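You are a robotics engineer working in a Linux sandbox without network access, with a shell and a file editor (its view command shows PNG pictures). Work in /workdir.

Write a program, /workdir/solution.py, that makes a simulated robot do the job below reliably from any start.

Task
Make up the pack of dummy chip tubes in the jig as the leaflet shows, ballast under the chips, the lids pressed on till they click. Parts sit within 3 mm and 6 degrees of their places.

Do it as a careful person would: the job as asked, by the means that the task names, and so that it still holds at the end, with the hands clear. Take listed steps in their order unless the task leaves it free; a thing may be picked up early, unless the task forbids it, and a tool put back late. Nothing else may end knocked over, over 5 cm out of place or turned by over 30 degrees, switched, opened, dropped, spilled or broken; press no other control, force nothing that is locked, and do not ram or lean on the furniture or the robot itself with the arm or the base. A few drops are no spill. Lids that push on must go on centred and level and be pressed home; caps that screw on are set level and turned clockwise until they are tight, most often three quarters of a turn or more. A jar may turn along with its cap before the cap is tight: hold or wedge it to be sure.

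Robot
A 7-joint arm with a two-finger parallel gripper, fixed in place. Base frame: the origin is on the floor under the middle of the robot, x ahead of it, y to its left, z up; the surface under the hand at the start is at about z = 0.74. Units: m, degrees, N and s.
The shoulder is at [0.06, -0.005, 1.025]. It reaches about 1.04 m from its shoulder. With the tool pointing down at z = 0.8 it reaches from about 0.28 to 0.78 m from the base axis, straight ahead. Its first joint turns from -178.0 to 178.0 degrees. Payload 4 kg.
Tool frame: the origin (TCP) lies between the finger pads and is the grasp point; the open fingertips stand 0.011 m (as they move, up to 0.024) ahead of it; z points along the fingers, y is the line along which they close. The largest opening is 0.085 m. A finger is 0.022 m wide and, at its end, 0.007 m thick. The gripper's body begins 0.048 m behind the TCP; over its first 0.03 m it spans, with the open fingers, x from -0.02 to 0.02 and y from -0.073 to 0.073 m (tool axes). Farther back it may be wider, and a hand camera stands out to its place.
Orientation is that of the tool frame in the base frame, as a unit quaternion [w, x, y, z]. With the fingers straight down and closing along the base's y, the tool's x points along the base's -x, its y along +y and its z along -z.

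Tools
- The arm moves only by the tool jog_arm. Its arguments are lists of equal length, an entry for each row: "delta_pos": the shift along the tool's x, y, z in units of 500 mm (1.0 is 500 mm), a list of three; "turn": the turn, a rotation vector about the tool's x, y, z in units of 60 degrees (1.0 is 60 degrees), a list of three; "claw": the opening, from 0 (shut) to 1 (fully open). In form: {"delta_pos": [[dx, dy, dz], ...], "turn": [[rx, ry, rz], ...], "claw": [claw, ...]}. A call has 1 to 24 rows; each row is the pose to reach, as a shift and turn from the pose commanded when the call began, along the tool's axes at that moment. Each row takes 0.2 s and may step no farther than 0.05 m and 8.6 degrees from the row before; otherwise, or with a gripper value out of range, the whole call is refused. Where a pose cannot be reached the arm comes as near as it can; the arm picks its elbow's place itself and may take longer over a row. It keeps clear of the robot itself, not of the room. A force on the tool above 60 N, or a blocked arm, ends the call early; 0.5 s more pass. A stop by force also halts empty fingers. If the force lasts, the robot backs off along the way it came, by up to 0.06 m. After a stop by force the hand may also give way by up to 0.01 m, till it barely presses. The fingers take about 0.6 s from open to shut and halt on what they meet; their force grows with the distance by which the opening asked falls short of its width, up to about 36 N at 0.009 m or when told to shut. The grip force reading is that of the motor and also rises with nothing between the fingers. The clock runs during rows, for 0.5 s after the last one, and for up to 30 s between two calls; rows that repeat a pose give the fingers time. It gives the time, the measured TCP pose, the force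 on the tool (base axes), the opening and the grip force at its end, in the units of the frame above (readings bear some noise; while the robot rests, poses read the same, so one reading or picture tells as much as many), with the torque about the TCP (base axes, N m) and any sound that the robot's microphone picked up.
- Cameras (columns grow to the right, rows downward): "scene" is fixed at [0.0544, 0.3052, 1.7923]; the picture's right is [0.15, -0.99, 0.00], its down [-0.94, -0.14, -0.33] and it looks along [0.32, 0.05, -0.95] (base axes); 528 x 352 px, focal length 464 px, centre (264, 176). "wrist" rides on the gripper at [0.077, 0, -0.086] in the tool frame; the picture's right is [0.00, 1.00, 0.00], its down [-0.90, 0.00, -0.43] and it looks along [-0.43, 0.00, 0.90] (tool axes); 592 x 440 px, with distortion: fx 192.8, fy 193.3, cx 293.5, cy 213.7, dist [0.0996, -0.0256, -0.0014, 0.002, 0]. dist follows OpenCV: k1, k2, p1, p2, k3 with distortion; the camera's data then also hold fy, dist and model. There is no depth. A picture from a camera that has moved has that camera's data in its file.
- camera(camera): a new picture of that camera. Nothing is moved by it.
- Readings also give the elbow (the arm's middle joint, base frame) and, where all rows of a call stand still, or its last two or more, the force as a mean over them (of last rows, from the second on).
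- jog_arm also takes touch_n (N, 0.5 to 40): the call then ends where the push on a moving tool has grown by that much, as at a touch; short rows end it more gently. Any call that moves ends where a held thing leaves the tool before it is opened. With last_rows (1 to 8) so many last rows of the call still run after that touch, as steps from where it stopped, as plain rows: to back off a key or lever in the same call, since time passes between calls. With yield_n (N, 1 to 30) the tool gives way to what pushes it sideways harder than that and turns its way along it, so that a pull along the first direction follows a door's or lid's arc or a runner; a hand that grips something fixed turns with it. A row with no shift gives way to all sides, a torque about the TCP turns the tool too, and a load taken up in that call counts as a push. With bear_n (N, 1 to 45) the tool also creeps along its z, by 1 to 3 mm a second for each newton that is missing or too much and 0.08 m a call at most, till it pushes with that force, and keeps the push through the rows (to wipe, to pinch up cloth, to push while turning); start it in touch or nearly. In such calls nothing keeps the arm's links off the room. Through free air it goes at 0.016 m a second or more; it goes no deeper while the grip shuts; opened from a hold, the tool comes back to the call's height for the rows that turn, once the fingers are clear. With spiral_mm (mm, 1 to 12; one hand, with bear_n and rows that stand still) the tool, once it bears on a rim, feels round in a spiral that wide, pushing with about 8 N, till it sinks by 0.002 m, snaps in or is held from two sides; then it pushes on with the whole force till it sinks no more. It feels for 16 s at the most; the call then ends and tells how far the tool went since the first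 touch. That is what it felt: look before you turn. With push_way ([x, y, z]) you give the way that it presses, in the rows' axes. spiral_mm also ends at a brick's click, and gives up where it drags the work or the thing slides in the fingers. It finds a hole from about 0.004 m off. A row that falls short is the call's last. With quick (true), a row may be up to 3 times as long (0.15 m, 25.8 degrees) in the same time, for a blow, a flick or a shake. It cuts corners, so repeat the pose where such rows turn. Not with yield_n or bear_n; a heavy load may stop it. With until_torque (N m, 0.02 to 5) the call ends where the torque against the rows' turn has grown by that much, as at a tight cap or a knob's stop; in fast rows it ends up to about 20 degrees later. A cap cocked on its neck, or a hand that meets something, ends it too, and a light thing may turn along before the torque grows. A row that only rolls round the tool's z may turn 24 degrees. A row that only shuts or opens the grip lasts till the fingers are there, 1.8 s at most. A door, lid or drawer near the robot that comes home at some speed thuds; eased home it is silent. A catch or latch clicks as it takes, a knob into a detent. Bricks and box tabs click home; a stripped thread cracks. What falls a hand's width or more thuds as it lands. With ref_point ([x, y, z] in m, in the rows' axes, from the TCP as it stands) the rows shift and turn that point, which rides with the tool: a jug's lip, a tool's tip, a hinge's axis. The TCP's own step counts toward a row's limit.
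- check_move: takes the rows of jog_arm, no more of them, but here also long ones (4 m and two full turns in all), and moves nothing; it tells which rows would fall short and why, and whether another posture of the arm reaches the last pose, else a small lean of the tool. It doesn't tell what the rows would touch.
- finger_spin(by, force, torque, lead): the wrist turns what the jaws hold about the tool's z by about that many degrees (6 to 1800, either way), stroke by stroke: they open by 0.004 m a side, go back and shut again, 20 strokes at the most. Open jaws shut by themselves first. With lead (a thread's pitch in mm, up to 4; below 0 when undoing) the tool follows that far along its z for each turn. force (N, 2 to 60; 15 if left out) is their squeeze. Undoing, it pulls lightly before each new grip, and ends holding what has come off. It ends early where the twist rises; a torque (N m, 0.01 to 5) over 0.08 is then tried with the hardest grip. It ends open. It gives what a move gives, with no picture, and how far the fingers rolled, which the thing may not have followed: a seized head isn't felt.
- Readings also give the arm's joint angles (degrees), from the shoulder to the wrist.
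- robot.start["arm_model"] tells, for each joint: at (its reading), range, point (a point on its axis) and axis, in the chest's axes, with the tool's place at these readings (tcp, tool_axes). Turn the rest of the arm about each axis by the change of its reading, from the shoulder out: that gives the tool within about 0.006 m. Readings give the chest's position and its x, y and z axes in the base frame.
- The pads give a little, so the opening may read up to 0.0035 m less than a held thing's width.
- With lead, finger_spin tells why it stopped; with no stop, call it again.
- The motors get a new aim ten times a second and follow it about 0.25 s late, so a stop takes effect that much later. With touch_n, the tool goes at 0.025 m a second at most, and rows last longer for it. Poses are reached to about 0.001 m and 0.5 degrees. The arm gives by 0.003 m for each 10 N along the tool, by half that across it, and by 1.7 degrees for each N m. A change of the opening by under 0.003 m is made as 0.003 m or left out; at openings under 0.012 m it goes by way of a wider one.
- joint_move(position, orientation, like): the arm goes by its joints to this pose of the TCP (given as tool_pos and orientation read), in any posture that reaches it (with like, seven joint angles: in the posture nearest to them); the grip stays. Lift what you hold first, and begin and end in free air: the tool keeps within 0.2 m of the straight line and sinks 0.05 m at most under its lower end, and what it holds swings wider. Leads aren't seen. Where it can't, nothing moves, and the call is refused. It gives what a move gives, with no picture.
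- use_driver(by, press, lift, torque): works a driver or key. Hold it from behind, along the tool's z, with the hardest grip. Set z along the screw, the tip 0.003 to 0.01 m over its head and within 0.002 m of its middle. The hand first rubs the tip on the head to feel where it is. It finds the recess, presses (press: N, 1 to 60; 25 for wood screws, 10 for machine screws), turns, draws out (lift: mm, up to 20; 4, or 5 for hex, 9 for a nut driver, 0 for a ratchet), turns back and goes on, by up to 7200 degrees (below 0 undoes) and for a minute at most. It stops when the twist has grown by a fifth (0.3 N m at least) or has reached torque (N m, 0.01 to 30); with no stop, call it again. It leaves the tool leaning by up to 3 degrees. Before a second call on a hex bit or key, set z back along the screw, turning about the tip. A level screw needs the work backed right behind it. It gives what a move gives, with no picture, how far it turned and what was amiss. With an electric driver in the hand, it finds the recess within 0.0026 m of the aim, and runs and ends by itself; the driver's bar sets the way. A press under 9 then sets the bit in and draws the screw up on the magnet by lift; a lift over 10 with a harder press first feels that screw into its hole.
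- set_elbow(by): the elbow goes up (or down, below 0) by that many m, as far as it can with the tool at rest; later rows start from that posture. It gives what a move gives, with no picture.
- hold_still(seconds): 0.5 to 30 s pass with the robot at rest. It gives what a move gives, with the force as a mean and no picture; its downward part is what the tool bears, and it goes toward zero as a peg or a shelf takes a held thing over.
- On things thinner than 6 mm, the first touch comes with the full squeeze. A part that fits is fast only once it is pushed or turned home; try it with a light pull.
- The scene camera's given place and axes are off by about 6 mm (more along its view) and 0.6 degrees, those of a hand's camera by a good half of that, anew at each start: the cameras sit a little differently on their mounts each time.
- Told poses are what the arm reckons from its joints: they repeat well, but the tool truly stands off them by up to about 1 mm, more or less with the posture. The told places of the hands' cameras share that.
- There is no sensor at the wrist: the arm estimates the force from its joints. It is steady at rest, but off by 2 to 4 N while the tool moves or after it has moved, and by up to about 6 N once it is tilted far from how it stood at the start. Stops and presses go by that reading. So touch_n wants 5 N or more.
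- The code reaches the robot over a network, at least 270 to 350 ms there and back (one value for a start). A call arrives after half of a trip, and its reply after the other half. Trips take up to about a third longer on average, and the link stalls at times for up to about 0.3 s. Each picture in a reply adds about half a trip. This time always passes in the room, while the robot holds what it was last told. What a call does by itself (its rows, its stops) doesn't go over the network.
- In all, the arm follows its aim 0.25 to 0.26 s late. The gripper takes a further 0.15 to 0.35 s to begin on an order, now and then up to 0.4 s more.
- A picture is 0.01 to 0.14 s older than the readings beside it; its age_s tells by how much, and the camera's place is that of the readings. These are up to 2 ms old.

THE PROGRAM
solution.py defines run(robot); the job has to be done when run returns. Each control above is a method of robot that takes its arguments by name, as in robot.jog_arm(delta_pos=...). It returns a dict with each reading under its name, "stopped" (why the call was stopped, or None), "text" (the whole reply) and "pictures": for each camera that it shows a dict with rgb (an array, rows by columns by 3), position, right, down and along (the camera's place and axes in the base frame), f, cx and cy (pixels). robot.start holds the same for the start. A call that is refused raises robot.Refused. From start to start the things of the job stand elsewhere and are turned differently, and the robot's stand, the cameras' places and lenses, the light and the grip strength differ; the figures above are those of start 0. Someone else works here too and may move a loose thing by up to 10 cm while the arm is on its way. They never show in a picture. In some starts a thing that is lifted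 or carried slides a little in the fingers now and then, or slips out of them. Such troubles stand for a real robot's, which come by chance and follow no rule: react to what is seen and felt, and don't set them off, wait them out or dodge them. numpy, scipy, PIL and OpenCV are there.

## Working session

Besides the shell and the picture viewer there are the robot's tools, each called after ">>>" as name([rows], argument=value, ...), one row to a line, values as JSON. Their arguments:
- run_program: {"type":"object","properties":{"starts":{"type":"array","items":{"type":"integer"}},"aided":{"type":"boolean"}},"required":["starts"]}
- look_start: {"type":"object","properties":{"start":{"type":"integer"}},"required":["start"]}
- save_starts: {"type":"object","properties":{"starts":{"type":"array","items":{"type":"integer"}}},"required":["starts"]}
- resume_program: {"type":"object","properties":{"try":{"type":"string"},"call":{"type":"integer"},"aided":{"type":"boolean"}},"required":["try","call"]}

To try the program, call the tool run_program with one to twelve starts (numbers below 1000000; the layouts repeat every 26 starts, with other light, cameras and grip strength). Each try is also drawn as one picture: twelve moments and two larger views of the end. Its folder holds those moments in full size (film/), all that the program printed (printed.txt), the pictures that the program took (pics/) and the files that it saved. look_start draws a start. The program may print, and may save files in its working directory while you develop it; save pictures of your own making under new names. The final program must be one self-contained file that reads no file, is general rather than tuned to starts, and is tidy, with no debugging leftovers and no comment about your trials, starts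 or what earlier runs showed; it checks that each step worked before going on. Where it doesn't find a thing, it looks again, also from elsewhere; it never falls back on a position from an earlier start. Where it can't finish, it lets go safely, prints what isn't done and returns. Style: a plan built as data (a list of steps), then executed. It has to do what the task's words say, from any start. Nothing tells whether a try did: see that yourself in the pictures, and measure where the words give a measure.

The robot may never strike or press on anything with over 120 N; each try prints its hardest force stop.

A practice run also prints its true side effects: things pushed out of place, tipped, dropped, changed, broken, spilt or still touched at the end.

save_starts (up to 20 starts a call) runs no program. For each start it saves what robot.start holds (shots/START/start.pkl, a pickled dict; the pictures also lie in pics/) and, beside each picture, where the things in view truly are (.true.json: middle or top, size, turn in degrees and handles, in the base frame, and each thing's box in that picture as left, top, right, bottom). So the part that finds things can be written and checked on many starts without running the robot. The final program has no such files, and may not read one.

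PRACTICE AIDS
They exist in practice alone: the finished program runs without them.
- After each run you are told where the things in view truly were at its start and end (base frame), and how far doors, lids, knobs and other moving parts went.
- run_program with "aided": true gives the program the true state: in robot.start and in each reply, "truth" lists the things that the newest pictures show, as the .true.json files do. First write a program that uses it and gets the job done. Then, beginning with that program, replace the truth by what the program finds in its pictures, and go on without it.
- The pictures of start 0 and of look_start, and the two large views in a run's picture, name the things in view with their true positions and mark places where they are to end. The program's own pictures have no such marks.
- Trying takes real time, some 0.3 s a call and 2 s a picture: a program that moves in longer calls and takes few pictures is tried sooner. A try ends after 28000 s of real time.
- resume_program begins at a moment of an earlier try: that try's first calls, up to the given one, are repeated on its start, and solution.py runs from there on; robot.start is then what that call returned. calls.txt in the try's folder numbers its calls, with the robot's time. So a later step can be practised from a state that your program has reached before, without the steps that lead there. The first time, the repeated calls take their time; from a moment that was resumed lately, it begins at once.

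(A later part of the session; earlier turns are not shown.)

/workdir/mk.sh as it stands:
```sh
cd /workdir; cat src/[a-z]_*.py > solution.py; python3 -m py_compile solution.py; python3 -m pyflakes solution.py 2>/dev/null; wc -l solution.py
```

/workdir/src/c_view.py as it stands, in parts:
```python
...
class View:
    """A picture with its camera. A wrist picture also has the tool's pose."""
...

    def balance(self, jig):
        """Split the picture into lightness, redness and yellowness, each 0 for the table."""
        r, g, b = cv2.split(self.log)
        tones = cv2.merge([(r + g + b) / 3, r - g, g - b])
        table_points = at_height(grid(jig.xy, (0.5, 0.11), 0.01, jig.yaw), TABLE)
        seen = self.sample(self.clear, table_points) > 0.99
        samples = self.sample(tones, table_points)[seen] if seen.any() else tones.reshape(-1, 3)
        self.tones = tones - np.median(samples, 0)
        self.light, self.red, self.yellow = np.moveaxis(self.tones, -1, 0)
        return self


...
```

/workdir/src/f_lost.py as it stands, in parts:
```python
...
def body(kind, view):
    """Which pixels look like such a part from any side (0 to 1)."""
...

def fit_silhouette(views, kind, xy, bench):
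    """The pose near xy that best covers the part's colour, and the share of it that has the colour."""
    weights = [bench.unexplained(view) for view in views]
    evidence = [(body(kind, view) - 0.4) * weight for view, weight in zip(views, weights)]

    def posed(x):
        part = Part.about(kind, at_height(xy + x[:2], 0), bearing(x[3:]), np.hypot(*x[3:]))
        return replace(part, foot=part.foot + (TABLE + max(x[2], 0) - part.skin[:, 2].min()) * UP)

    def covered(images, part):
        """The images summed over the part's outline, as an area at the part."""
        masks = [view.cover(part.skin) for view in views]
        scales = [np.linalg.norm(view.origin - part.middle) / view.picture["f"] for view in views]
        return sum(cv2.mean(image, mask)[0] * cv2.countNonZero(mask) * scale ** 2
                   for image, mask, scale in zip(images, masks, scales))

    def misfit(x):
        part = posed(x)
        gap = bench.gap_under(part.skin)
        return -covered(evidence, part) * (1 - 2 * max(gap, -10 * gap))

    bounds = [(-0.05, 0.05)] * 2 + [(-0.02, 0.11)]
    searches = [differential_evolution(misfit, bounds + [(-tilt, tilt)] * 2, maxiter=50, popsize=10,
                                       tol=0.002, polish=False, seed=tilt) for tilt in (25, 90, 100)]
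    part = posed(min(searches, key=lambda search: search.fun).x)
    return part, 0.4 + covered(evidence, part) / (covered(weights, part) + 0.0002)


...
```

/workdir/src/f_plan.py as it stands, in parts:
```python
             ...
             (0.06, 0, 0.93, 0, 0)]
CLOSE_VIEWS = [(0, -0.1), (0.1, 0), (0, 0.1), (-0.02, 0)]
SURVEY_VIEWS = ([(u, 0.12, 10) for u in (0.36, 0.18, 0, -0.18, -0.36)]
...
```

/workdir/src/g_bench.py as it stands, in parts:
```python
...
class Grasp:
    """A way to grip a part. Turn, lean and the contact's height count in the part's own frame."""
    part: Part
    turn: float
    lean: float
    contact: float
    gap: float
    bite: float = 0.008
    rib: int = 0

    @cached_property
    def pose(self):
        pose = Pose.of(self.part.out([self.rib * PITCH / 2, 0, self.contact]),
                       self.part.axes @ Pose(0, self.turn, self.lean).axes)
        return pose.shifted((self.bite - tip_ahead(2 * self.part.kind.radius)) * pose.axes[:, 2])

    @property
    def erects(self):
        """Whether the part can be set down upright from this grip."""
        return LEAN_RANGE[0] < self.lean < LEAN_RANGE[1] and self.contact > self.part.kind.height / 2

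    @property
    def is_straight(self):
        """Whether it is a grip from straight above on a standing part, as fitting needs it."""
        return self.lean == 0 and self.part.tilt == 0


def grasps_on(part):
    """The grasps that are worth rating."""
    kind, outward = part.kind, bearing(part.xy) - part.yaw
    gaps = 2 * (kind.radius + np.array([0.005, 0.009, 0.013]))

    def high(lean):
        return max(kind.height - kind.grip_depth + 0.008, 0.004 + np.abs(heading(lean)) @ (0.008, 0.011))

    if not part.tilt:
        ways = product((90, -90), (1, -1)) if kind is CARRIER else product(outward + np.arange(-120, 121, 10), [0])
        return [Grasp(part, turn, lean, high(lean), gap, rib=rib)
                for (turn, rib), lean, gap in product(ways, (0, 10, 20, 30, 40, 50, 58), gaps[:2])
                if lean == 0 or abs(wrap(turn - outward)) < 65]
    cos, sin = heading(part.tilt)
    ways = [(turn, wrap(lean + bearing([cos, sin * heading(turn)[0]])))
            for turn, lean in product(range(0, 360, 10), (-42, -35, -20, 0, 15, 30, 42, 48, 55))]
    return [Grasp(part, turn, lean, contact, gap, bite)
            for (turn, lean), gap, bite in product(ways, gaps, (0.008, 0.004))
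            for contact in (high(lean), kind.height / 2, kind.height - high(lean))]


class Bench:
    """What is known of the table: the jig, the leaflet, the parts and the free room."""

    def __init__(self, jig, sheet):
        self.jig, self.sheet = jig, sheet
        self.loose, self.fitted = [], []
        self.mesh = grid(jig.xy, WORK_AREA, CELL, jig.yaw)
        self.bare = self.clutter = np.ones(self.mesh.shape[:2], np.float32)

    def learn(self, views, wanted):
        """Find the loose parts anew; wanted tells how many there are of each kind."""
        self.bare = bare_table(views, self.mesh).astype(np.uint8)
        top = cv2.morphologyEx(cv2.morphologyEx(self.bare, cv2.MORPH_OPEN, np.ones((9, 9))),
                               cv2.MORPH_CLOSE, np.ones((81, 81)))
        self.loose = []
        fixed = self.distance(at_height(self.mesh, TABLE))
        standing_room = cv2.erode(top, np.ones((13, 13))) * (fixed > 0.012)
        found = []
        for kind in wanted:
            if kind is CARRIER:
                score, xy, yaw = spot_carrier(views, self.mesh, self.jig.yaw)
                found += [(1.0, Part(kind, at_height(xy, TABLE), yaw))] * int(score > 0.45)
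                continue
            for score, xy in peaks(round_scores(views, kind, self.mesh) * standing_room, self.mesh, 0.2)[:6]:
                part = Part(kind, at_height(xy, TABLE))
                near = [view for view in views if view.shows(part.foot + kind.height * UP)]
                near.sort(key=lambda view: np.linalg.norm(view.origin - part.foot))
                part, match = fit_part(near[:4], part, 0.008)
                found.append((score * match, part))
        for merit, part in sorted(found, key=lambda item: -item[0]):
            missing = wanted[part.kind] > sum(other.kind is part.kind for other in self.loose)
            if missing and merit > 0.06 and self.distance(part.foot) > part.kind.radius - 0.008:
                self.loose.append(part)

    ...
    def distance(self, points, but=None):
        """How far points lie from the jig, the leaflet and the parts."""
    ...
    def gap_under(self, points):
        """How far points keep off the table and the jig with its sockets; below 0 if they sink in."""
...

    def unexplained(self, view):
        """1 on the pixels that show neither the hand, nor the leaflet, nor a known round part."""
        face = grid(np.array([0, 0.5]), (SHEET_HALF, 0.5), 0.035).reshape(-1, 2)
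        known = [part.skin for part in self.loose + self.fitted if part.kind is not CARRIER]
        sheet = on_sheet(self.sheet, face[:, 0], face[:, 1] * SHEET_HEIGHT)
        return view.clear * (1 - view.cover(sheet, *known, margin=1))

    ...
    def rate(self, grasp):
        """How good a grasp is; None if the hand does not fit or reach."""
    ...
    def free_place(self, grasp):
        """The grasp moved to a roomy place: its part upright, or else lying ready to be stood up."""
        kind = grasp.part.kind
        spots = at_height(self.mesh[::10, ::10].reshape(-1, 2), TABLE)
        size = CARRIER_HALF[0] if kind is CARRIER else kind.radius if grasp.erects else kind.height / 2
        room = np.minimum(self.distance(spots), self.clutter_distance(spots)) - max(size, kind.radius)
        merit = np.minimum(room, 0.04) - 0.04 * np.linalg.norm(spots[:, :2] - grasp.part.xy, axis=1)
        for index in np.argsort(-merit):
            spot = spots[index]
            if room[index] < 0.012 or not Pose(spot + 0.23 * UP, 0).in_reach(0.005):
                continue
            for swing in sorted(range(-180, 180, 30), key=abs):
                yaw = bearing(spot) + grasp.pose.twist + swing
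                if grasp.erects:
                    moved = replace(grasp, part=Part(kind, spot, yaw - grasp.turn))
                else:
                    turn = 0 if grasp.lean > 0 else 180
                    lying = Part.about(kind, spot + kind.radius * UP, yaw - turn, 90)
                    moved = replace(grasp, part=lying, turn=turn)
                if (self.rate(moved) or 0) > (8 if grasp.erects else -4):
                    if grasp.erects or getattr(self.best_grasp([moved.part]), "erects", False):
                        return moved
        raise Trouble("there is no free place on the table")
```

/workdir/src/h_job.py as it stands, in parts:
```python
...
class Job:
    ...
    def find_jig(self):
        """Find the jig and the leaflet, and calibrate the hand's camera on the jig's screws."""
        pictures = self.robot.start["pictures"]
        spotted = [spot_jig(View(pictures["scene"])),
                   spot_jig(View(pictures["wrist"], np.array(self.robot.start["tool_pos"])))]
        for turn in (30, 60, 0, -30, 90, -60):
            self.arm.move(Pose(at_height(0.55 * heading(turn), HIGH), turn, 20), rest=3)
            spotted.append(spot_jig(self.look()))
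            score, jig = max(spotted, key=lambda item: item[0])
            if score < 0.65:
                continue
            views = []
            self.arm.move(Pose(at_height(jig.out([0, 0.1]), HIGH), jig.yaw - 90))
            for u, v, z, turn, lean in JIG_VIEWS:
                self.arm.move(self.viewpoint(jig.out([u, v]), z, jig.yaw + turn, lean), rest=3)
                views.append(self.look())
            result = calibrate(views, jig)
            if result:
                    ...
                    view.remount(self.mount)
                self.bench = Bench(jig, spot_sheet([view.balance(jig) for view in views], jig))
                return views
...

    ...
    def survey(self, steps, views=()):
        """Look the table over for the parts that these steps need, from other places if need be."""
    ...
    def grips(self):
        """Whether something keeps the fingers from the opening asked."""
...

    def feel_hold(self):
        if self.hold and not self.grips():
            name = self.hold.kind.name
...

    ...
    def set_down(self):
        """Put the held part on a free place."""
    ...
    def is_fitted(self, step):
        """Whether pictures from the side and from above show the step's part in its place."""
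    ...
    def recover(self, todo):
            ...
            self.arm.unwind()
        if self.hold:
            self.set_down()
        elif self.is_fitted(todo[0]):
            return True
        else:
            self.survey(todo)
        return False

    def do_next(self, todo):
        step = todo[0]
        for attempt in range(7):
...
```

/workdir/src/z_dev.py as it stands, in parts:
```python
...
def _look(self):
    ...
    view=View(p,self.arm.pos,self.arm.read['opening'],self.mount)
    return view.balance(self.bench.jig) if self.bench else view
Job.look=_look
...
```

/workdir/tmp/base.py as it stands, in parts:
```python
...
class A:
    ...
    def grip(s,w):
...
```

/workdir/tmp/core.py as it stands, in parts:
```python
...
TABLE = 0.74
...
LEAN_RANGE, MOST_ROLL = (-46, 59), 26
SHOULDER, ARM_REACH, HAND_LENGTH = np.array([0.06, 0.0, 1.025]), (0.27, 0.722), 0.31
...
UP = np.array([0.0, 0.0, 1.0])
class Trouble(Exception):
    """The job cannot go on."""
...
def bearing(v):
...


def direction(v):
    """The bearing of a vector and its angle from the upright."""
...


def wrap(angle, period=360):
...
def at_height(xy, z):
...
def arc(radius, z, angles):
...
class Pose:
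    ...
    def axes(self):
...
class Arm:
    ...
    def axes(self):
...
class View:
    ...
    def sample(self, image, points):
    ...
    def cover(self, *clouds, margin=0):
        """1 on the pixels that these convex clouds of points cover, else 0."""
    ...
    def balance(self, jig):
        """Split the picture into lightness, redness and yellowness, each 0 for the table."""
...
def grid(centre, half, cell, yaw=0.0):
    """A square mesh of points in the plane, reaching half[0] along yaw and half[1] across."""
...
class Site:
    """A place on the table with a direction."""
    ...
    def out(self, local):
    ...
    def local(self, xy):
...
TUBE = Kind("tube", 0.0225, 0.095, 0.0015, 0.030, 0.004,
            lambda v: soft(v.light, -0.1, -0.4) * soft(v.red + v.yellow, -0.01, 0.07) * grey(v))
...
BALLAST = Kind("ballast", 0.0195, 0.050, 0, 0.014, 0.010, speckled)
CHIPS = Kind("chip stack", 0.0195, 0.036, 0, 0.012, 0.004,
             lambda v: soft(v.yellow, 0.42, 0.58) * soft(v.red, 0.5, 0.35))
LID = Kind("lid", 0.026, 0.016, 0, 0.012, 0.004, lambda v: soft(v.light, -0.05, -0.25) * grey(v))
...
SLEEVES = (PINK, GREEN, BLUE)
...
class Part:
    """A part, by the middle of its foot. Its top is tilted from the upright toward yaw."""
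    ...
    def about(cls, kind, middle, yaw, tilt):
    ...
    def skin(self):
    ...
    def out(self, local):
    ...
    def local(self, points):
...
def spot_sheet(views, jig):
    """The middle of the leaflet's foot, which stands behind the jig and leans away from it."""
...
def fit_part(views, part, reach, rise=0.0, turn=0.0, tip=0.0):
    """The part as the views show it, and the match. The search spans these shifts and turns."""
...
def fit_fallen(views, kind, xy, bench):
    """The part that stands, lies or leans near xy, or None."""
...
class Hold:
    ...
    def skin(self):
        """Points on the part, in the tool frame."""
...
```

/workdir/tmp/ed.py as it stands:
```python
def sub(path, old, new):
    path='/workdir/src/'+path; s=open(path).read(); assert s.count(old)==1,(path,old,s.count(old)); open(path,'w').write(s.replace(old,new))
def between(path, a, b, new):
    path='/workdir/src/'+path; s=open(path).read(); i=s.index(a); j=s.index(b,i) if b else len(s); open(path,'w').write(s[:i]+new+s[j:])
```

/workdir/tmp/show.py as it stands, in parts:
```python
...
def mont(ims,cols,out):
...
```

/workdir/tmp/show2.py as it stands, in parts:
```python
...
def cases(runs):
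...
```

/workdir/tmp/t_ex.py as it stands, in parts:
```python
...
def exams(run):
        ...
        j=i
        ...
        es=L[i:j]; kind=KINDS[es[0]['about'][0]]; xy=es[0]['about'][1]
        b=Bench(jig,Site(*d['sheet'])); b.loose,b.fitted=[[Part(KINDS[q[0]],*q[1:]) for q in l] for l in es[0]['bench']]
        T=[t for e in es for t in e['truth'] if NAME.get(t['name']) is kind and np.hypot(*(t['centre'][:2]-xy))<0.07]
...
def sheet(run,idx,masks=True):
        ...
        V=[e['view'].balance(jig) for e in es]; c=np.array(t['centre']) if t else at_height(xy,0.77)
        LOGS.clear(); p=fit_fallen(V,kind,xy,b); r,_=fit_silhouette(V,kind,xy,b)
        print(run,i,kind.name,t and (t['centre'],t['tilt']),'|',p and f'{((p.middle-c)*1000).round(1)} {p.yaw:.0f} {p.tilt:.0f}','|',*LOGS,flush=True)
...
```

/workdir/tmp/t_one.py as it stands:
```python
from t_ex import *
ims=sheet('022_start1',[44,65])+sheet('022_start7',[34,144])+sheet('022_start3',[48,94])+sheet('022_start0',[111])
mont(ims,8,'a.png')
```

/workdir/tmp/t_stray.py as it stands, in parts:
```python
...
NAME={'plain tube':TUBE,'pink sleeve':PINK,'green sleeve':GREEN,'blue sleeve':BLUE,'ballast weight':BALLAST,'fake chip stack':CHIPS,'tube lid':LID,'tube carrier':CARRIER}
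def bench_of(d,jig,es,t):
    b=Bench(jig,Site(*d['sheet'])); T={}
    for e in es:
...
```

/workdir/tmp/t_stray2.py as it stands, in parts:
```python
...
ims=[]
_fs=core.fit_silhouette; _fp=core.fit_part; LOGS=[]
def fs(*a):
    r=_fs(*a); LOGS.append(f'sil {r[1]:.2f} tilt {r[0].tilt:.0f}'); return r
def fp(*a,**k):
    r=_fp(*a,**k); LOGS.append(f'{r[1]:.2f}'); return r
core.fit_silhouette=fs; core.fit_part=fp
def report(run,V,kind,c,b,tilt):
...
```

View /workdir/tmp/a.png

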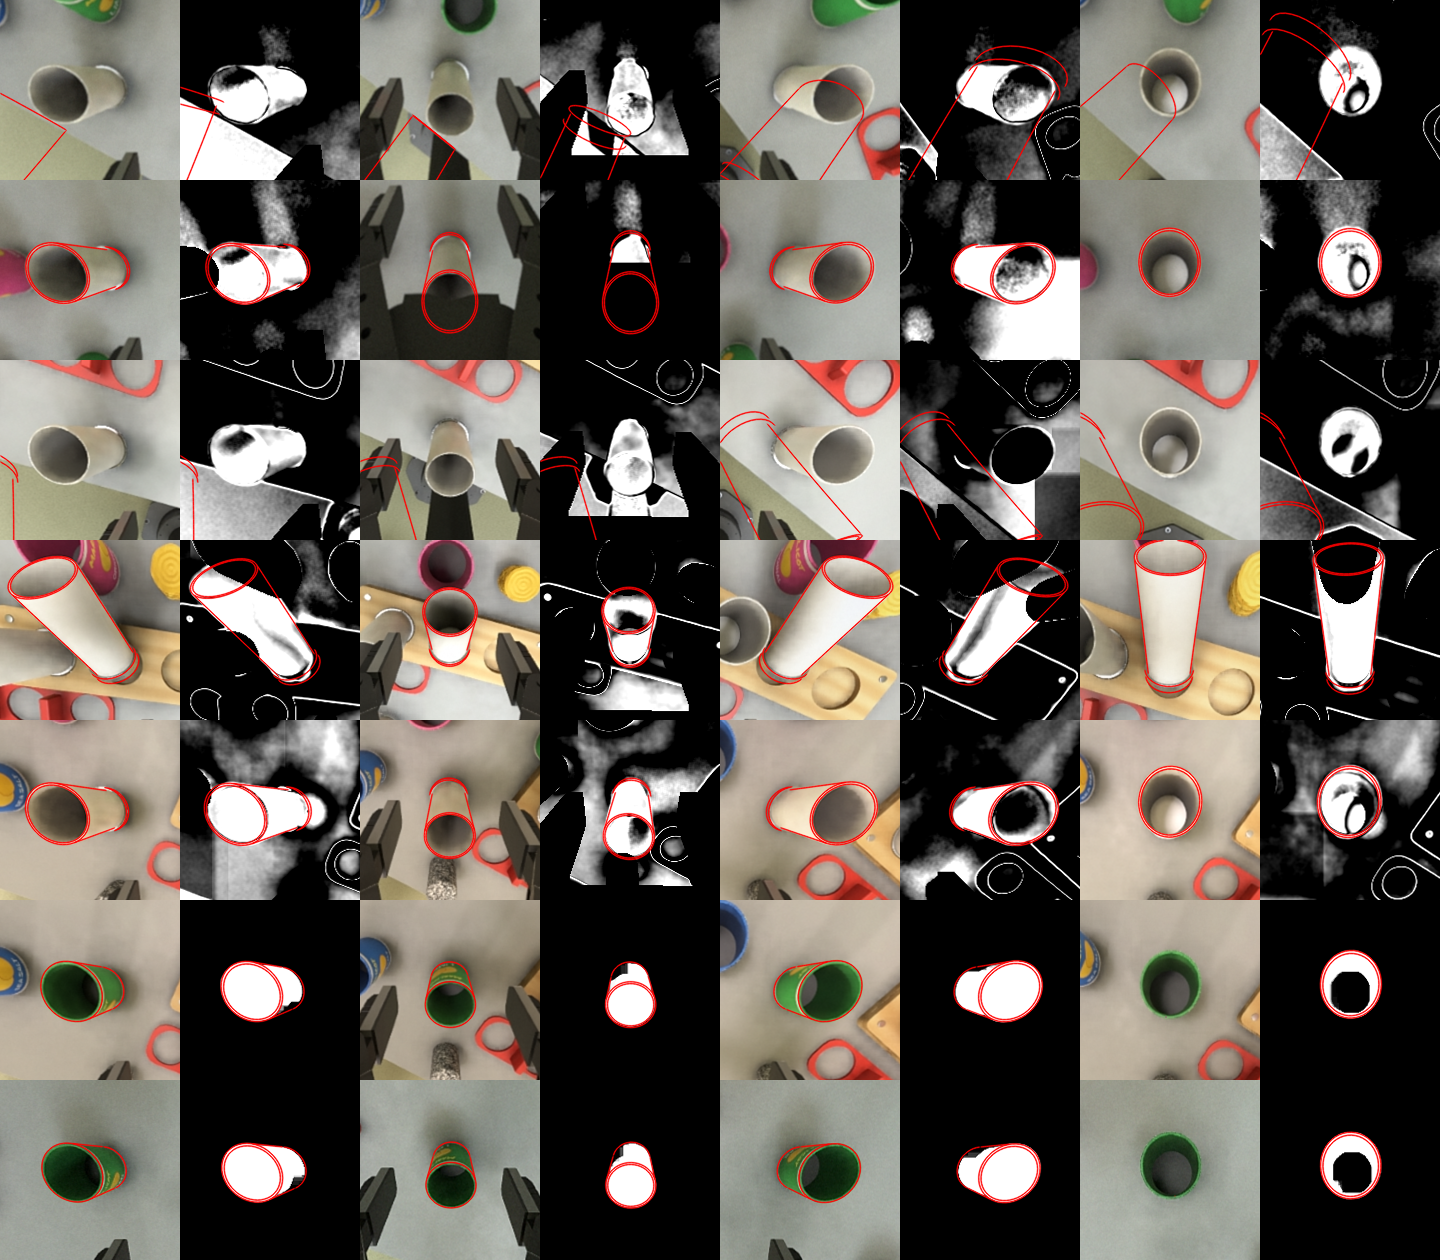

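```bash
cd /workdir/tmp && cat > t_wrap.py <<'E'
from t_ex import *
def unwrap(v,rgb,part):
    eye=part.local(v.origin); f=bearing(eye)
    P=np.array([arc(part.kind.radius,z,f+np.arange(-70,71,1.5)) for z in np.linspace(1,0,100)*part.kind.height])
    return v.sample(rgb,part.out(P))
ims=[]
for run,d,jig,t,es in cases(RUNS):
    kind=NAME[t['name']]
    if kind not in SLEEVES: continue
    es=[e for i,e in enumerate(es) if i!=3]
    V=[e['view'].balance(jig) for e in es]; b=bench_of(d,jig,es,t); c=np.array(t['centre'])
    p=fit_fallen(V,kind,c[:2],b); print(run,kind.name,t['tilt'],p.tilt)
    pickle.dump((p.foot,p.yaw,p.tilt),open(f'sl_{run}_{kind.name[:4]}.pkl','wb'))
    ims+=[unwrap(v,e['rgb'],p) for v,e in zip(V,es)]
for run,idx in (('022_start3',94),('022_start0',111)):
  for i,es,kind,xy,b,jig,t in exams(run):
    if i==idx:
        ims+=[unwrap(e['view'],e['rgb'],Part(kind,at_height(t['centre'][:2],TABLE))) for e in es]
mont([cv2.resize(i,None,fx=1.6,fy=1.6) for i in ims],8,'a.png')
E
time python3 t_wrap.py
```

```text
021_start0 pink sleeve 90 90.90973798528732
021_start18 pink sleeve 90 90.88142399260063
real	0m15.050s
user	0m15.804s
sys	0m1.232s
```

View /workdir/tmp/a.png

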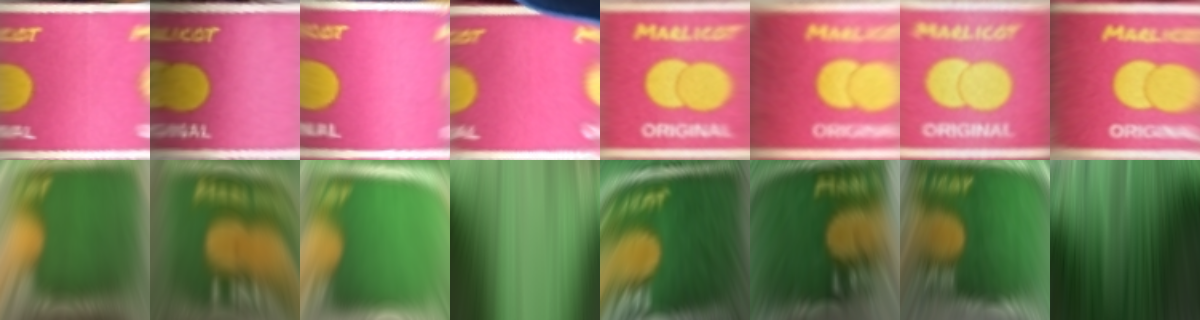

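```bash
cd /workdir/tmp && cat > e1.py <<'E'
from ed import *
between('f_lost.py','def fit_silhouette',None,'''class Blot:
    """The pixels of some views that have a kind's colour and belong to nothing known."""

    def __init__(self, views, kind, bench):
        self.views, self.kind, self.bench = views, kind, bench
        self.weights = [bench.unexplained(view) for view in views]
        self.evidence = [(body(kind, view) - 0.4) * weight for view, weight in zip(views, self.weights)]

    def covered(self, images, part):
        """The images summed over the part's outline, as an area at the part."""
        masks = [view.cover(part.skin) for view in self.views]
        scales = [np.linalg.norm(view.origin - part.middle) / view.picture["f"] for view in self.views]
        return sum(cv2.mean(image, mask)[0] * cv2.countNonZero(mask) * scale ** 2
                   for image, mask, scale in zip(images, masks, scales))

    def share(self, part):
        """How much of the part's outline has the colour."""
        return 0.4 + self.covered(self.evidence, part) / (self.covered(self.weights, part) + 0.0002)

    def best_cover(self, xy):
        """The pose near xy in which a part best covers the colour."""
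        def posed(x):
            part = Part.about(self.kind, at_height(xy + x[:2], 0), bearing(x[3:]), np.hypot(*x[3:]))
            return replace(part, foot=part.foot + (TABLE + max(x[2], 0) - part.skin[:, 2].min()) * UP)

        def misfit(x):
            part = posed(x)
            gap = self.bench.gap_under(part.skin)
            return -self.covered(self.evidence, part) * (1 - 2 * max(gap, -10 * gap))

        bounds = [(-0.05, 0.05)] * 2 + [(-0.02, 0.11)]
        searches = [differential_evolution(misfit, bounds + [(-tilt, tilt)] * 2, maxiter=50, popsize=10,
                                           tol=0.002, polish=False, seed=tilt) for tilt in (25, 90, 100)]
        return posed(min(searches, key=lambda search: search.fun).x)


def marks_of_top(view, part):
    """How far a view bears out which end is the top: by a sleeve's yellow name or a lid's hollow."""
    kind, eye = part.kind, part.local(view.origin) - part.kind.height / 2 * UP
    facing, slant = direction(eye)

    def mean(image, points):
        return view.sample(image, part.out(points)[None]).mean()

    if kind in SLEEVES:
        name = [arc(kind.radius, z * kind.height, facing + np.arange(-60, 61, 3)) for z in (0.77, 0.8, 0.83)]
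        yellowness = mean(view.yellow + view.red / 2, np.concatenate(name))
        return (45 < slant < 135) * yellowness + 0.01 * part.axes[2, 2]
    if kind is LID:
        wall = arc(kind.radius - 0.002, kind.height / 2, facing + np.arange(140, 221, 10))
        floor = arc(0.008, kind.height, range(0, 360, 30))
        return (105 < slant < 167) * (mean(view.light, floor) - mean(view.light, wall) - 0.12)
    return (SHOULDER - part.middle) @ part.axes[:, 2] + 10 * part.axes[2, 2]


def fit_fallen(views, kind, xy, bench):
    """The part that stands, lies or leans near xy, or None."""
    blot = Blot(views, kind, bench)
    rough = blot.best_cover(xy)
    uprights = [Part(kind, at_height(spot, TABLE)) for spot in (rough.xy, xy)]
    if kind in (BALLAST, CHIPS):
        stands = min(np.linalg.norm(way.foot - uprights[0].foot) for way in (rough, rough.flipped)) < 0.003
        fits = [(uprights[0] if stands else rough, 1.0)]
    else:
        fits = [fit_part(views, fit_part(views, way, 0.007, 0.007, tip=8)[0], 0.004, 0.004, tip=4)
                for way in (rough, rough.flipped)] + [fit_part(views, way, 0.008) for way in uprights]
    fits = [(match + 0.07 * (part.tilt == 0), part) for part, match in fits
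            if match > 0.28 and blot.share(part) > 0.55 and bench.bears(part)]
    if not fits:
        return None
    part = max(fits, key=lambda fit: fit[0])[1]
    ways = [part] if kind is TUBE else [part, part.flipped]
    return max(ways, key=lambda way: sum(marks_of_top(view, way) for view in views))
''')
sub('g_bench.py','''        self.bare = self.clutter = np.ones(self.mesh.shape[:2], np.float32)
''','''        self.bare = self.clutter = np.ones(self.mesh.shape[:2], np.float32)
        self.table_top = at_height(self.mesh[::8, ::8].reshape(-1, 2), TABLE)
''')
sub('g_bench.py','''        self.loose = []
        fixed = self.distance(at_height(self.mesh, TABLE))
        standing_room = cv2.erode(top, np.ones((13, 13))) * (fixed > 0.012)
''','''        top = cv2.erode(top, np.ones((13, 13)))
        self.loose, self.table_top = [], at_height(self.mesh[::8, ::8][top[::8, ::8] > 0], TABLE)
        standing_room = top * (self.distance(at_height(self.mesh, TABLE)) > 0.012)
''')
sub('g_bench.py','''    def unexplained(self, view):
        """1 on the pixels that show neither the hand, nor the leaflet, nor a known round part."""''','''    def bears(self, part):
        """Whether a part touches anything that could hold it up."""
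        return min(self.gap_under(part.skin), self.distance(part.skin).min()) < 0.008

    def unexplained(self, view):
        """1 on the pixels over the table that show no hand, leaflet or known round part."""''')
sub('g_bench.py','return view.clear * (1 - view.cover(sheet, *known, margin=1))','return view.clear * view.cover(self.table_top) * (1 - view.cover(sheet, *known, margin=1))')
sub('f_plan.py','(0.1, 0), (0, 0.1)','(0.07, 0), (0, 0.1)')
E
python3 e1.py
python3 - <<'E'
import re
s=open('/workdir/tmp/t_stray2.py').read()
s=s.replace("_fs=core.fit_silhouette; ","_fs=core.Blot.best_cover; ").replace("LOGS.append(f'sil {r[1]:.2f} tilt {r[0].tilt:.0f}')","LOGS.append(f'sil {a[0].share(r):.2f} tilt {r.tilt:.0f}'); LAST[:]=[r]").replace("core.fit_silhouette=fs","LAST=[]; core.Blot.best_cover=fs")
open('/workdir/tmp/t_stray2.py','w').write(s)
s=open('/workdir/tmp/t_ex.py').read()
s=s.replace("r,_=fit_silhouette(V,kind,xy,b)","r=LAST[0]").replace("b=Bench(jig,Site(*d['sheet'])); ","b=Bench(jig,Site(*d['sheet'])); b.table_top=top_of(run,d,jig); ")
open('/workdir/tmp/t_ex.py','w').write(s)
s=open('/workdir/tmp/t_stray.py').read()
s=s.replace("def bench_of(d,jig,es,t):\n    b=Bench(jig,Site(*d['sheet'])); T={}","TOPS={}\ndef top_of(run,d,jig):\n    k=tuple(jig.xy)\n    if k not in TOPS:\n        b=Bench(jig,Site(*d['sheet'])); b.learn([e['view'].balance(jig) for e in d['log'][:18]],{}); TOPS[k]=b.table_top\n    return TOPS[k]\ndef bench_of(d,jig,es,t):\n    b=Bench(jig,Site(*d['sheet'])); T={}; b.table_top=top_of(0,d,jig)")
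open('/workdir/tmp/t_stray.py','w').write(s)
E
(python3 t_stray2.py > o2.txt 2>&1 &) ; sleep 3; time python3 t_one.py; sleep 60; cat o2.txt
```

```text
022_start1 44 tube ([0.43, 0.399, 0.787], 0) | [-0.7  0.2  0.5] 0 0 | sil 0.76 tilt 1 0.38 0.39 0.23 0.28 0.36 0.36
022_start1 65 tube ([0.644, 0.492, 0.787], 0) | [-1.   0.1  0.5] 0 0 | sil 0.83 tilt 1 0.41 0.41 0.26 0.28 0.37 0.37
022_start7 34 tube ([0.45, 0.235, 0.787], 0) | None | sil 0.56 tilt 86 0.14 0.16 0.14 0.16 0.09 0.36
022_start7 144 tube ([0.649, 0.189, 0.799], 44) | [-1.1  0.6  0.8] 16 44 | sil 0.86 tilt 46 0.42 0.42 0.33 0.35 0.15 0.13
022_start3 48 tube ([0.607, 0.379, 0.787], 0) | [-2.   0.5  0.5] 0 0 | sil 0.77 tilt 3 0.40 0.40 0.23 0.24 0.39 0.39
022_start3 94 green sleeve ([0.608, 0.386, 0.774], 0) | [-0.7  0.5  0. ] 0 0 | sil 0.85 tilt 0 0.47 0.47 0.44 0.47 0.45 0.45
022_start0 111 green sleeve ([0.201, 0.548, 0.774], 0) | [ 0.7 -0.9  0. ] 0 0 | sil 0.86 tilt 0 0.47 0.47 0.44 0.46 0.42 0.42
021_start0 pink sleeve 90 | [ 0.8 -1.   0.3] 342 91 | sil 0.86 tilt 90 0.51 0.51 0.39 0.39 0.17 0.17
021_start0 tube 92 | [-0.  -1.1  0.6] 132 92 | sil 0.88 tilt 90 0.35 0.35 0.41 0.42 0.14 0.14
021_start0 lid 180 | [ 0.  -0.4  0. ] 180 180 | sil 0.89 tilt 0 0.54 0.54 0.49 0.57 0.51 0.26
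021_start1 tube 92 | [ 0.  -0.2  0.2] -154 92 | sil 0.92 tilt 90 0.47 0.47 0.38 0.39 0.13 0.12
021_start1 lid 180 | [0.1 0.6 0. ] 180 180 | sil 0.98 tilt 1 0.54 0.56 0.52 0.56 0.49 0.27
021_start10 tube 92 | [-0.7  0.   1.2] -97 92 | sil 0.85 tilt 90 0.44 0.45 0.32 0.35 0.11 0.10
021_start10 tube 92 | [-0.4 -0.9  0.3] -74 92 | sil 0.90 tilt 90 0.34 0.34 0.43 0.44 0.14 0.13
021_start10 lid 180 | [0.4 0.4 0. ] 180 180 | sil 0.94 tilt 0 0.58 0.58 0.56 0.57 0.55 0.20
021_start12 tube 90 | [-0.6  0.3  0.4] -86 90 | sil 0.93 tilt 92 0.45 0.46 0.32 0.33 0.14 0.11
021_start12 tube 92 | [-1.7 -0.5 -0.6] -125 91 | sil 0.90 tilt 91 0.43 0.44 0.35 0.38 0.13 0.11
021_start12 lid 180 | [-0.7  0.7  0. ] 180 180 | sil 0.93 tilt 0 0.49 0.49 0.43 0.51 0.45 0.31
021_start18 tube 92 | [-0.5 -1.4  1.9] -108 94 | sil 0.87 tilt 91 0.36 0.36 0.46 0.46 0.13 0.13
021_start18 pink sleeve 90 | [ 0.2 -1.6  0.3] 275 91 | sil 0.73 tilt 90 0.58 0.58 0.55 0.56 0.17 0.17
021_start18 lid 180 | [-0.4 -1.3  0. ] 180 180 | sil 0.93 tilt 0 0.49 0.49 0.44 0.46 0.44 0.21
019_start15 tube 13 | [-1.   0.2  0.7] -69 13 | sil 0.81 tilt 14 0.44 0.44 0.26 0.27 0.22 0.19
019_start14 tube 90 | [ 0.7 -1.3  0.9] -66 91 | sil 0.91 tilt 90 0.42 0.42 0.48 0.49 0.15 0.15
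real	1m9.065s
user	1m1.624s
sys	0m4.451s
```

View /workdir/tmp/a.png

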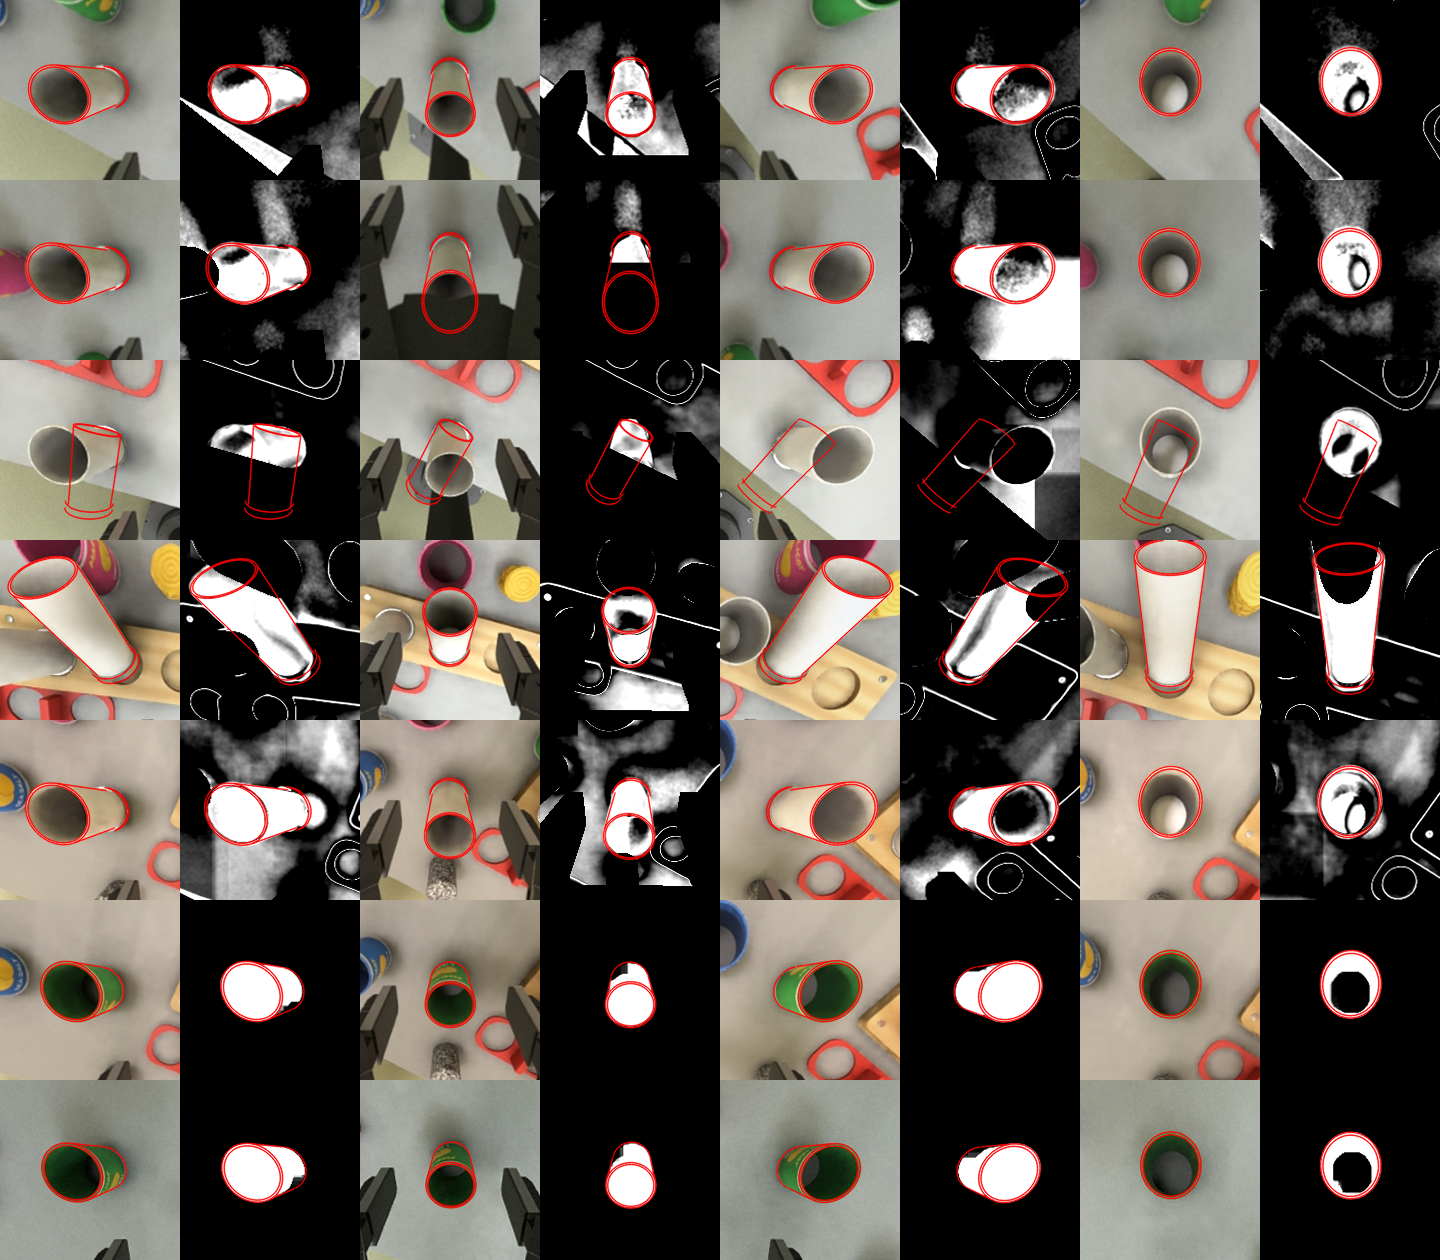

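```bash
cd /workdir/tmp && cat > t_bal.py <<'E'
from t_ex import *
for run in ('022_start7','022_start1','022_start3'):
  for i,es,kind,xy,b,jig,t in exams(run):
    if i in (34,44,48):
        for e in es:
            v=e['view'].balance(jig)
            P=at_height(grid(jig.xy,(0.5,0.11),0.01,jig.yaw),TABLE); seen=v.sample(v.clear,P)>0.99
            T=b.table_top[None]; s2=v.sample(v.clear,T)>0.99
            print(run,i,seen.sum(),s2.sum(),np.median(v.sample(v.tones,T)[s2],0), np.percentile(v.sample(v.light,T)[s2],[10,30,50,70,90]))
        print(Blot([e['view'].balance(jig) for e in es],kind,b).share(Part(kind,at_height(t['centre'][:2],TABLE))))
E
python3 t_bal.py
```

```text
022_start7 34 862 579 [ 0.014 -0.004 -0.003] [-0.603 -0.079  0.014  0.06   0.096]
022_start7 34 1225 703 [-0.005 -0.003 -0.005] [-0.601 -0.101 -0.005  0.062  0.112]
022_start7 34 512 423 [ 0.042 -0.081 -0.039] [-0.68  -0.099  0.042  0.121  0.174]
022_start7 34 515 431 [ 0.021 -0.008 -0.004] [-0.667 -0.047  0.021  0.105  0.138]
0.4934165326278186
022_start1 44 1353 741 [ 0.016 -0.004 -0.012] [-0.618 -0.123  0.016  0.114  0.194]
022_start1 44 1237 734 [ 0.017 -0.006 -0.01 ] [-0.527 -0.118  0.017  0.117  0.214]
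022_start1 44 910 492 [-0.022 -0.003 -0.009] [-0.664 -0.17  -0.022  0.073  0.146]
022_start1 44 1048 568 [-0.016 -0.002 -0.005] [-0.467 -0.117 -0.016  0.047  0.136]
0.7535936906052113
022_start3 48 1453 770 [ 0.048 -0.004 -0.001] [-0.738 -0.133  0.048  0.118  0.165]
022_start3 48 1264 748 [ 0.034 -0.002  0.002] [-0.715 -0.207  0.034  0.128  0.176]
022_start3 48 1058 576 [ 0.014 -0.003  0.004] [-0.599 -0.135  0.014  0.086  0.13 ]
022_start3 48 1220 658 [ 0.035 -0.007 -0.001] [-0.631 -0.141  0.035  0.092  0.143]
0.7436932920443136
```

```bash
cd /workdir/tmp && cat > e2.py <<'E'
from ed import *
sub('c_view.py','def balance(self, jig):','def balance(self, table_top):')
sub('c_view.py','''        table_points = at_height(grid(jig.xy, (0.5, 0.11), 0.01, jig.yaw), TABLE)
        seen = self.sample(self.clear, table_points) > 0.99
        samples = self.sample(tones, table_points)[seen] if seen.any() else tones.reshape(-1, 3)
''','''        seen = self.sample(self.clear, table_top[None]) > 0.99
        samples = self.sample(tones, table_top[None])[seen] if seen.any() else tones.reshape(-1, 3)
''')
sub('g_bench.py','''    def __init__(self, jig, sheet):
        self.jig, self.sheet = jig, sheet
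        self.loose, self.fitted = [], []
''','''    def __init__(self, jig, views):
        self.table_top = at_height(grid(jig.xy, (0.5, 0.11), 0.01, jig.yaw).reshape(-1, 2), TABLE)
        self.jig, self.sheet = jig, spot_sheet([view.balance(self.table_top) for view in views], jig)
        self.loose, self.fitted = [], []
''')
sub('g_bench.py','''        self.table_top = at_height(self.mesh[::8, ::8].reshape(-1, 2), TABLE)
''','')
sub('h_job.py','Bench(jig, spot_sheet([view.balance(jig) for view in views], jig))','Bench(jig, views)')
sub('h_job.py','view.balance(self.bench.jig)','view.balance(self.bench.table_top)')
sub('z_dev.py','view.balance(self.bench.jig)','view.balance(self.bench.table_top)')
sub('f_lost.py','blot.share(part) > 0.55','blot.share(part) > 0.5')
# grasps that neither erect nor can be laid down are useless
sub('g_bench.py','''    @property
    def is_straight(self):''','''    @property
    def lays(self):
        """Whether the part can be laid on its side from this grip."""
        return LEAN_RANGE[0] < wrap(self.lean + 90, 180) < LEAN_RANGE[1]

    @property
    def is_straight(self):''')
sub('g_bench.py','''    return [Grasp(part, turn, lean, contact, gap, bite)
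            for (turn, lean), gap, bite in product(ways, gaps, (0.008, 0.004))
            for contact in (high(lean), kind.height / 2, kind.height - high(lean))]
''','''    grasps = [Grasp(part, turn, lean, contact, gap, bite)
              for (turn, lean), gap, bite in product(ways, gaps, (0.008, 0.004))
              for contact in (high(lean), kind.height / 2, kind.height - high(lean))]
    return [grasp for grasp in grasps if grasp.erects or grasp.lays]
''')
sub('g_bench.py','''                if (self.rate(moved) or 0) > (8 if grasp.erects else -4):
''','''                rating = self.rate(moved)
                if rating is not None and rating > (8 if grasp.erects else -4):
''')
sub('h_job.py','''        if self.hold and not self.grips():''','''        if self.hold and (not self.grips() or "left the tool" in (self.arm.read["stopped"] or "")):''')
E
python3 e2.py; grep -rhao "STOP/HEARD.*" ../runs/0{19,20,22}*/notes.txt | cut -c1-75 | sed 's/[0-9.]\+/N/g' | sort | uniq -c | sort -rn | head; grep -a "left" ../runs/019*/calls.txt | head -3
cat >> ld.py <<'E'
_bal=View.balance
def band(jig): return at_height(grid(jig.xy,(0.5,0.11),0.01,jig.yaw).reshape(-1,2),TABLE)
TOPS={}
View.balance=lambda v,j: _bal(v,TOPS.get(tuple(j.xy),band(j)) if isinstance(j,Site) else j)
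_init=Bench.__init__
def init(b,jig,sheet):
    import core; s=core.spot_sheet; core.spot_sheet=lambda *a:sheet; _init(b,jig,[]); core.spot_sheet=s
Bench.__init__=init
E
sed -i 's/^TOPS={}$//' t_stray.py; python3 t_bal.py
```

```text
     30 STOP/HEARD   [N N N] [N N N] N
      4 STOP/HEARD stopped in row N: the held thing left the tool; the commande thu
      4 STOP/HEARD stopped in row N: the held thing left the tool; the commande  [N
      4 STOP/HEARD   [N N N] [N N  N] N
      4 STOP/HEARD   [N N N ] [N N N] N
      2 STOP/HEARD   [N N N] [N N N ] N
      1 STOP/HEARD stopped in row N: the held thing left the tool; the command  [N
      1 STOP/HEARD   [N N N] [N   N N] N
      1 STOP/HEARD   [N N N  ] [N N N] N
      1 STOP/HEARD   [N N N   ] [N N N] N
022_start7 34 862 579 [-0.  0.  0.] [-0.617 -0.093 -0.     0.046  0.081]
022_start7 34 1225 703 [-0. -0.  0.] [-0.596 -0.096 -0.     0.067  0.117]
022_start7 34 512 423 [-0.  0.  0.] [-0.722 -0.141 -0.     0.079  0.132]
022_start7 34 515 431 [0. 0. 0.] [-0.688 -0.068  0.     0.084  0.117]
0.7996999444929171
022_start1 44 1353 741 [-0. -0.  0.] [-0.633 -0.138 -0.     0.099  0.178]
022_start1 44 1237 734 [ 0. -0.  0.] [-0.544 -0.135  0.     0.1    0.197]
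022_start1 44 910 492 [0. 0. 0.] [-0.642 -0.148  0.     0.096  0.169]
022_start1 44 1048 568 [0. 0. 0.] [-0.451 -0.101  0.     0.063  0.152]
0.810228078139392
022_start3 48 1453 770 [-0.  0.  0.] [-0.786 -0.18  -0.     0.071  0.117]
022_start3 48 1264 748 [-0.  0.  0.] [-0.749 -0.242 -0.     0.094  0.141]
022_start3 48 1058 576 [-0.  0.  0.] [-0.613 -0.149 -0.     0.072  0.117]
022_start3 48 1220 658 [0. 0. 0.] [-0.667 -0.176  0.     0.057  0.108]
0.7350823182324979
```

```bash
cd /workdir/tmp && cat > e3.py <<'E'
from ed import *
sub('h_job.py','''        if self.hold:
            self.set_down()
        elif self.is_fitted(todo[0]):
            return True
        else:
            self.survey(todo)
        return False
''','''        if self.hold:
            self.set_down()
            return False
        if self.is_fitted(todo[0]):
            return True
        self.survey(todo)
        if not any(part.kind is todo[0].kind for part in self.bench.loose):
            raise Trouble(f"no {todo[0].kind.name} was found")
        return False
''')
E
python3 e3.py; cd ..; sh mk.sh
```

```text
1545 solution.py
```

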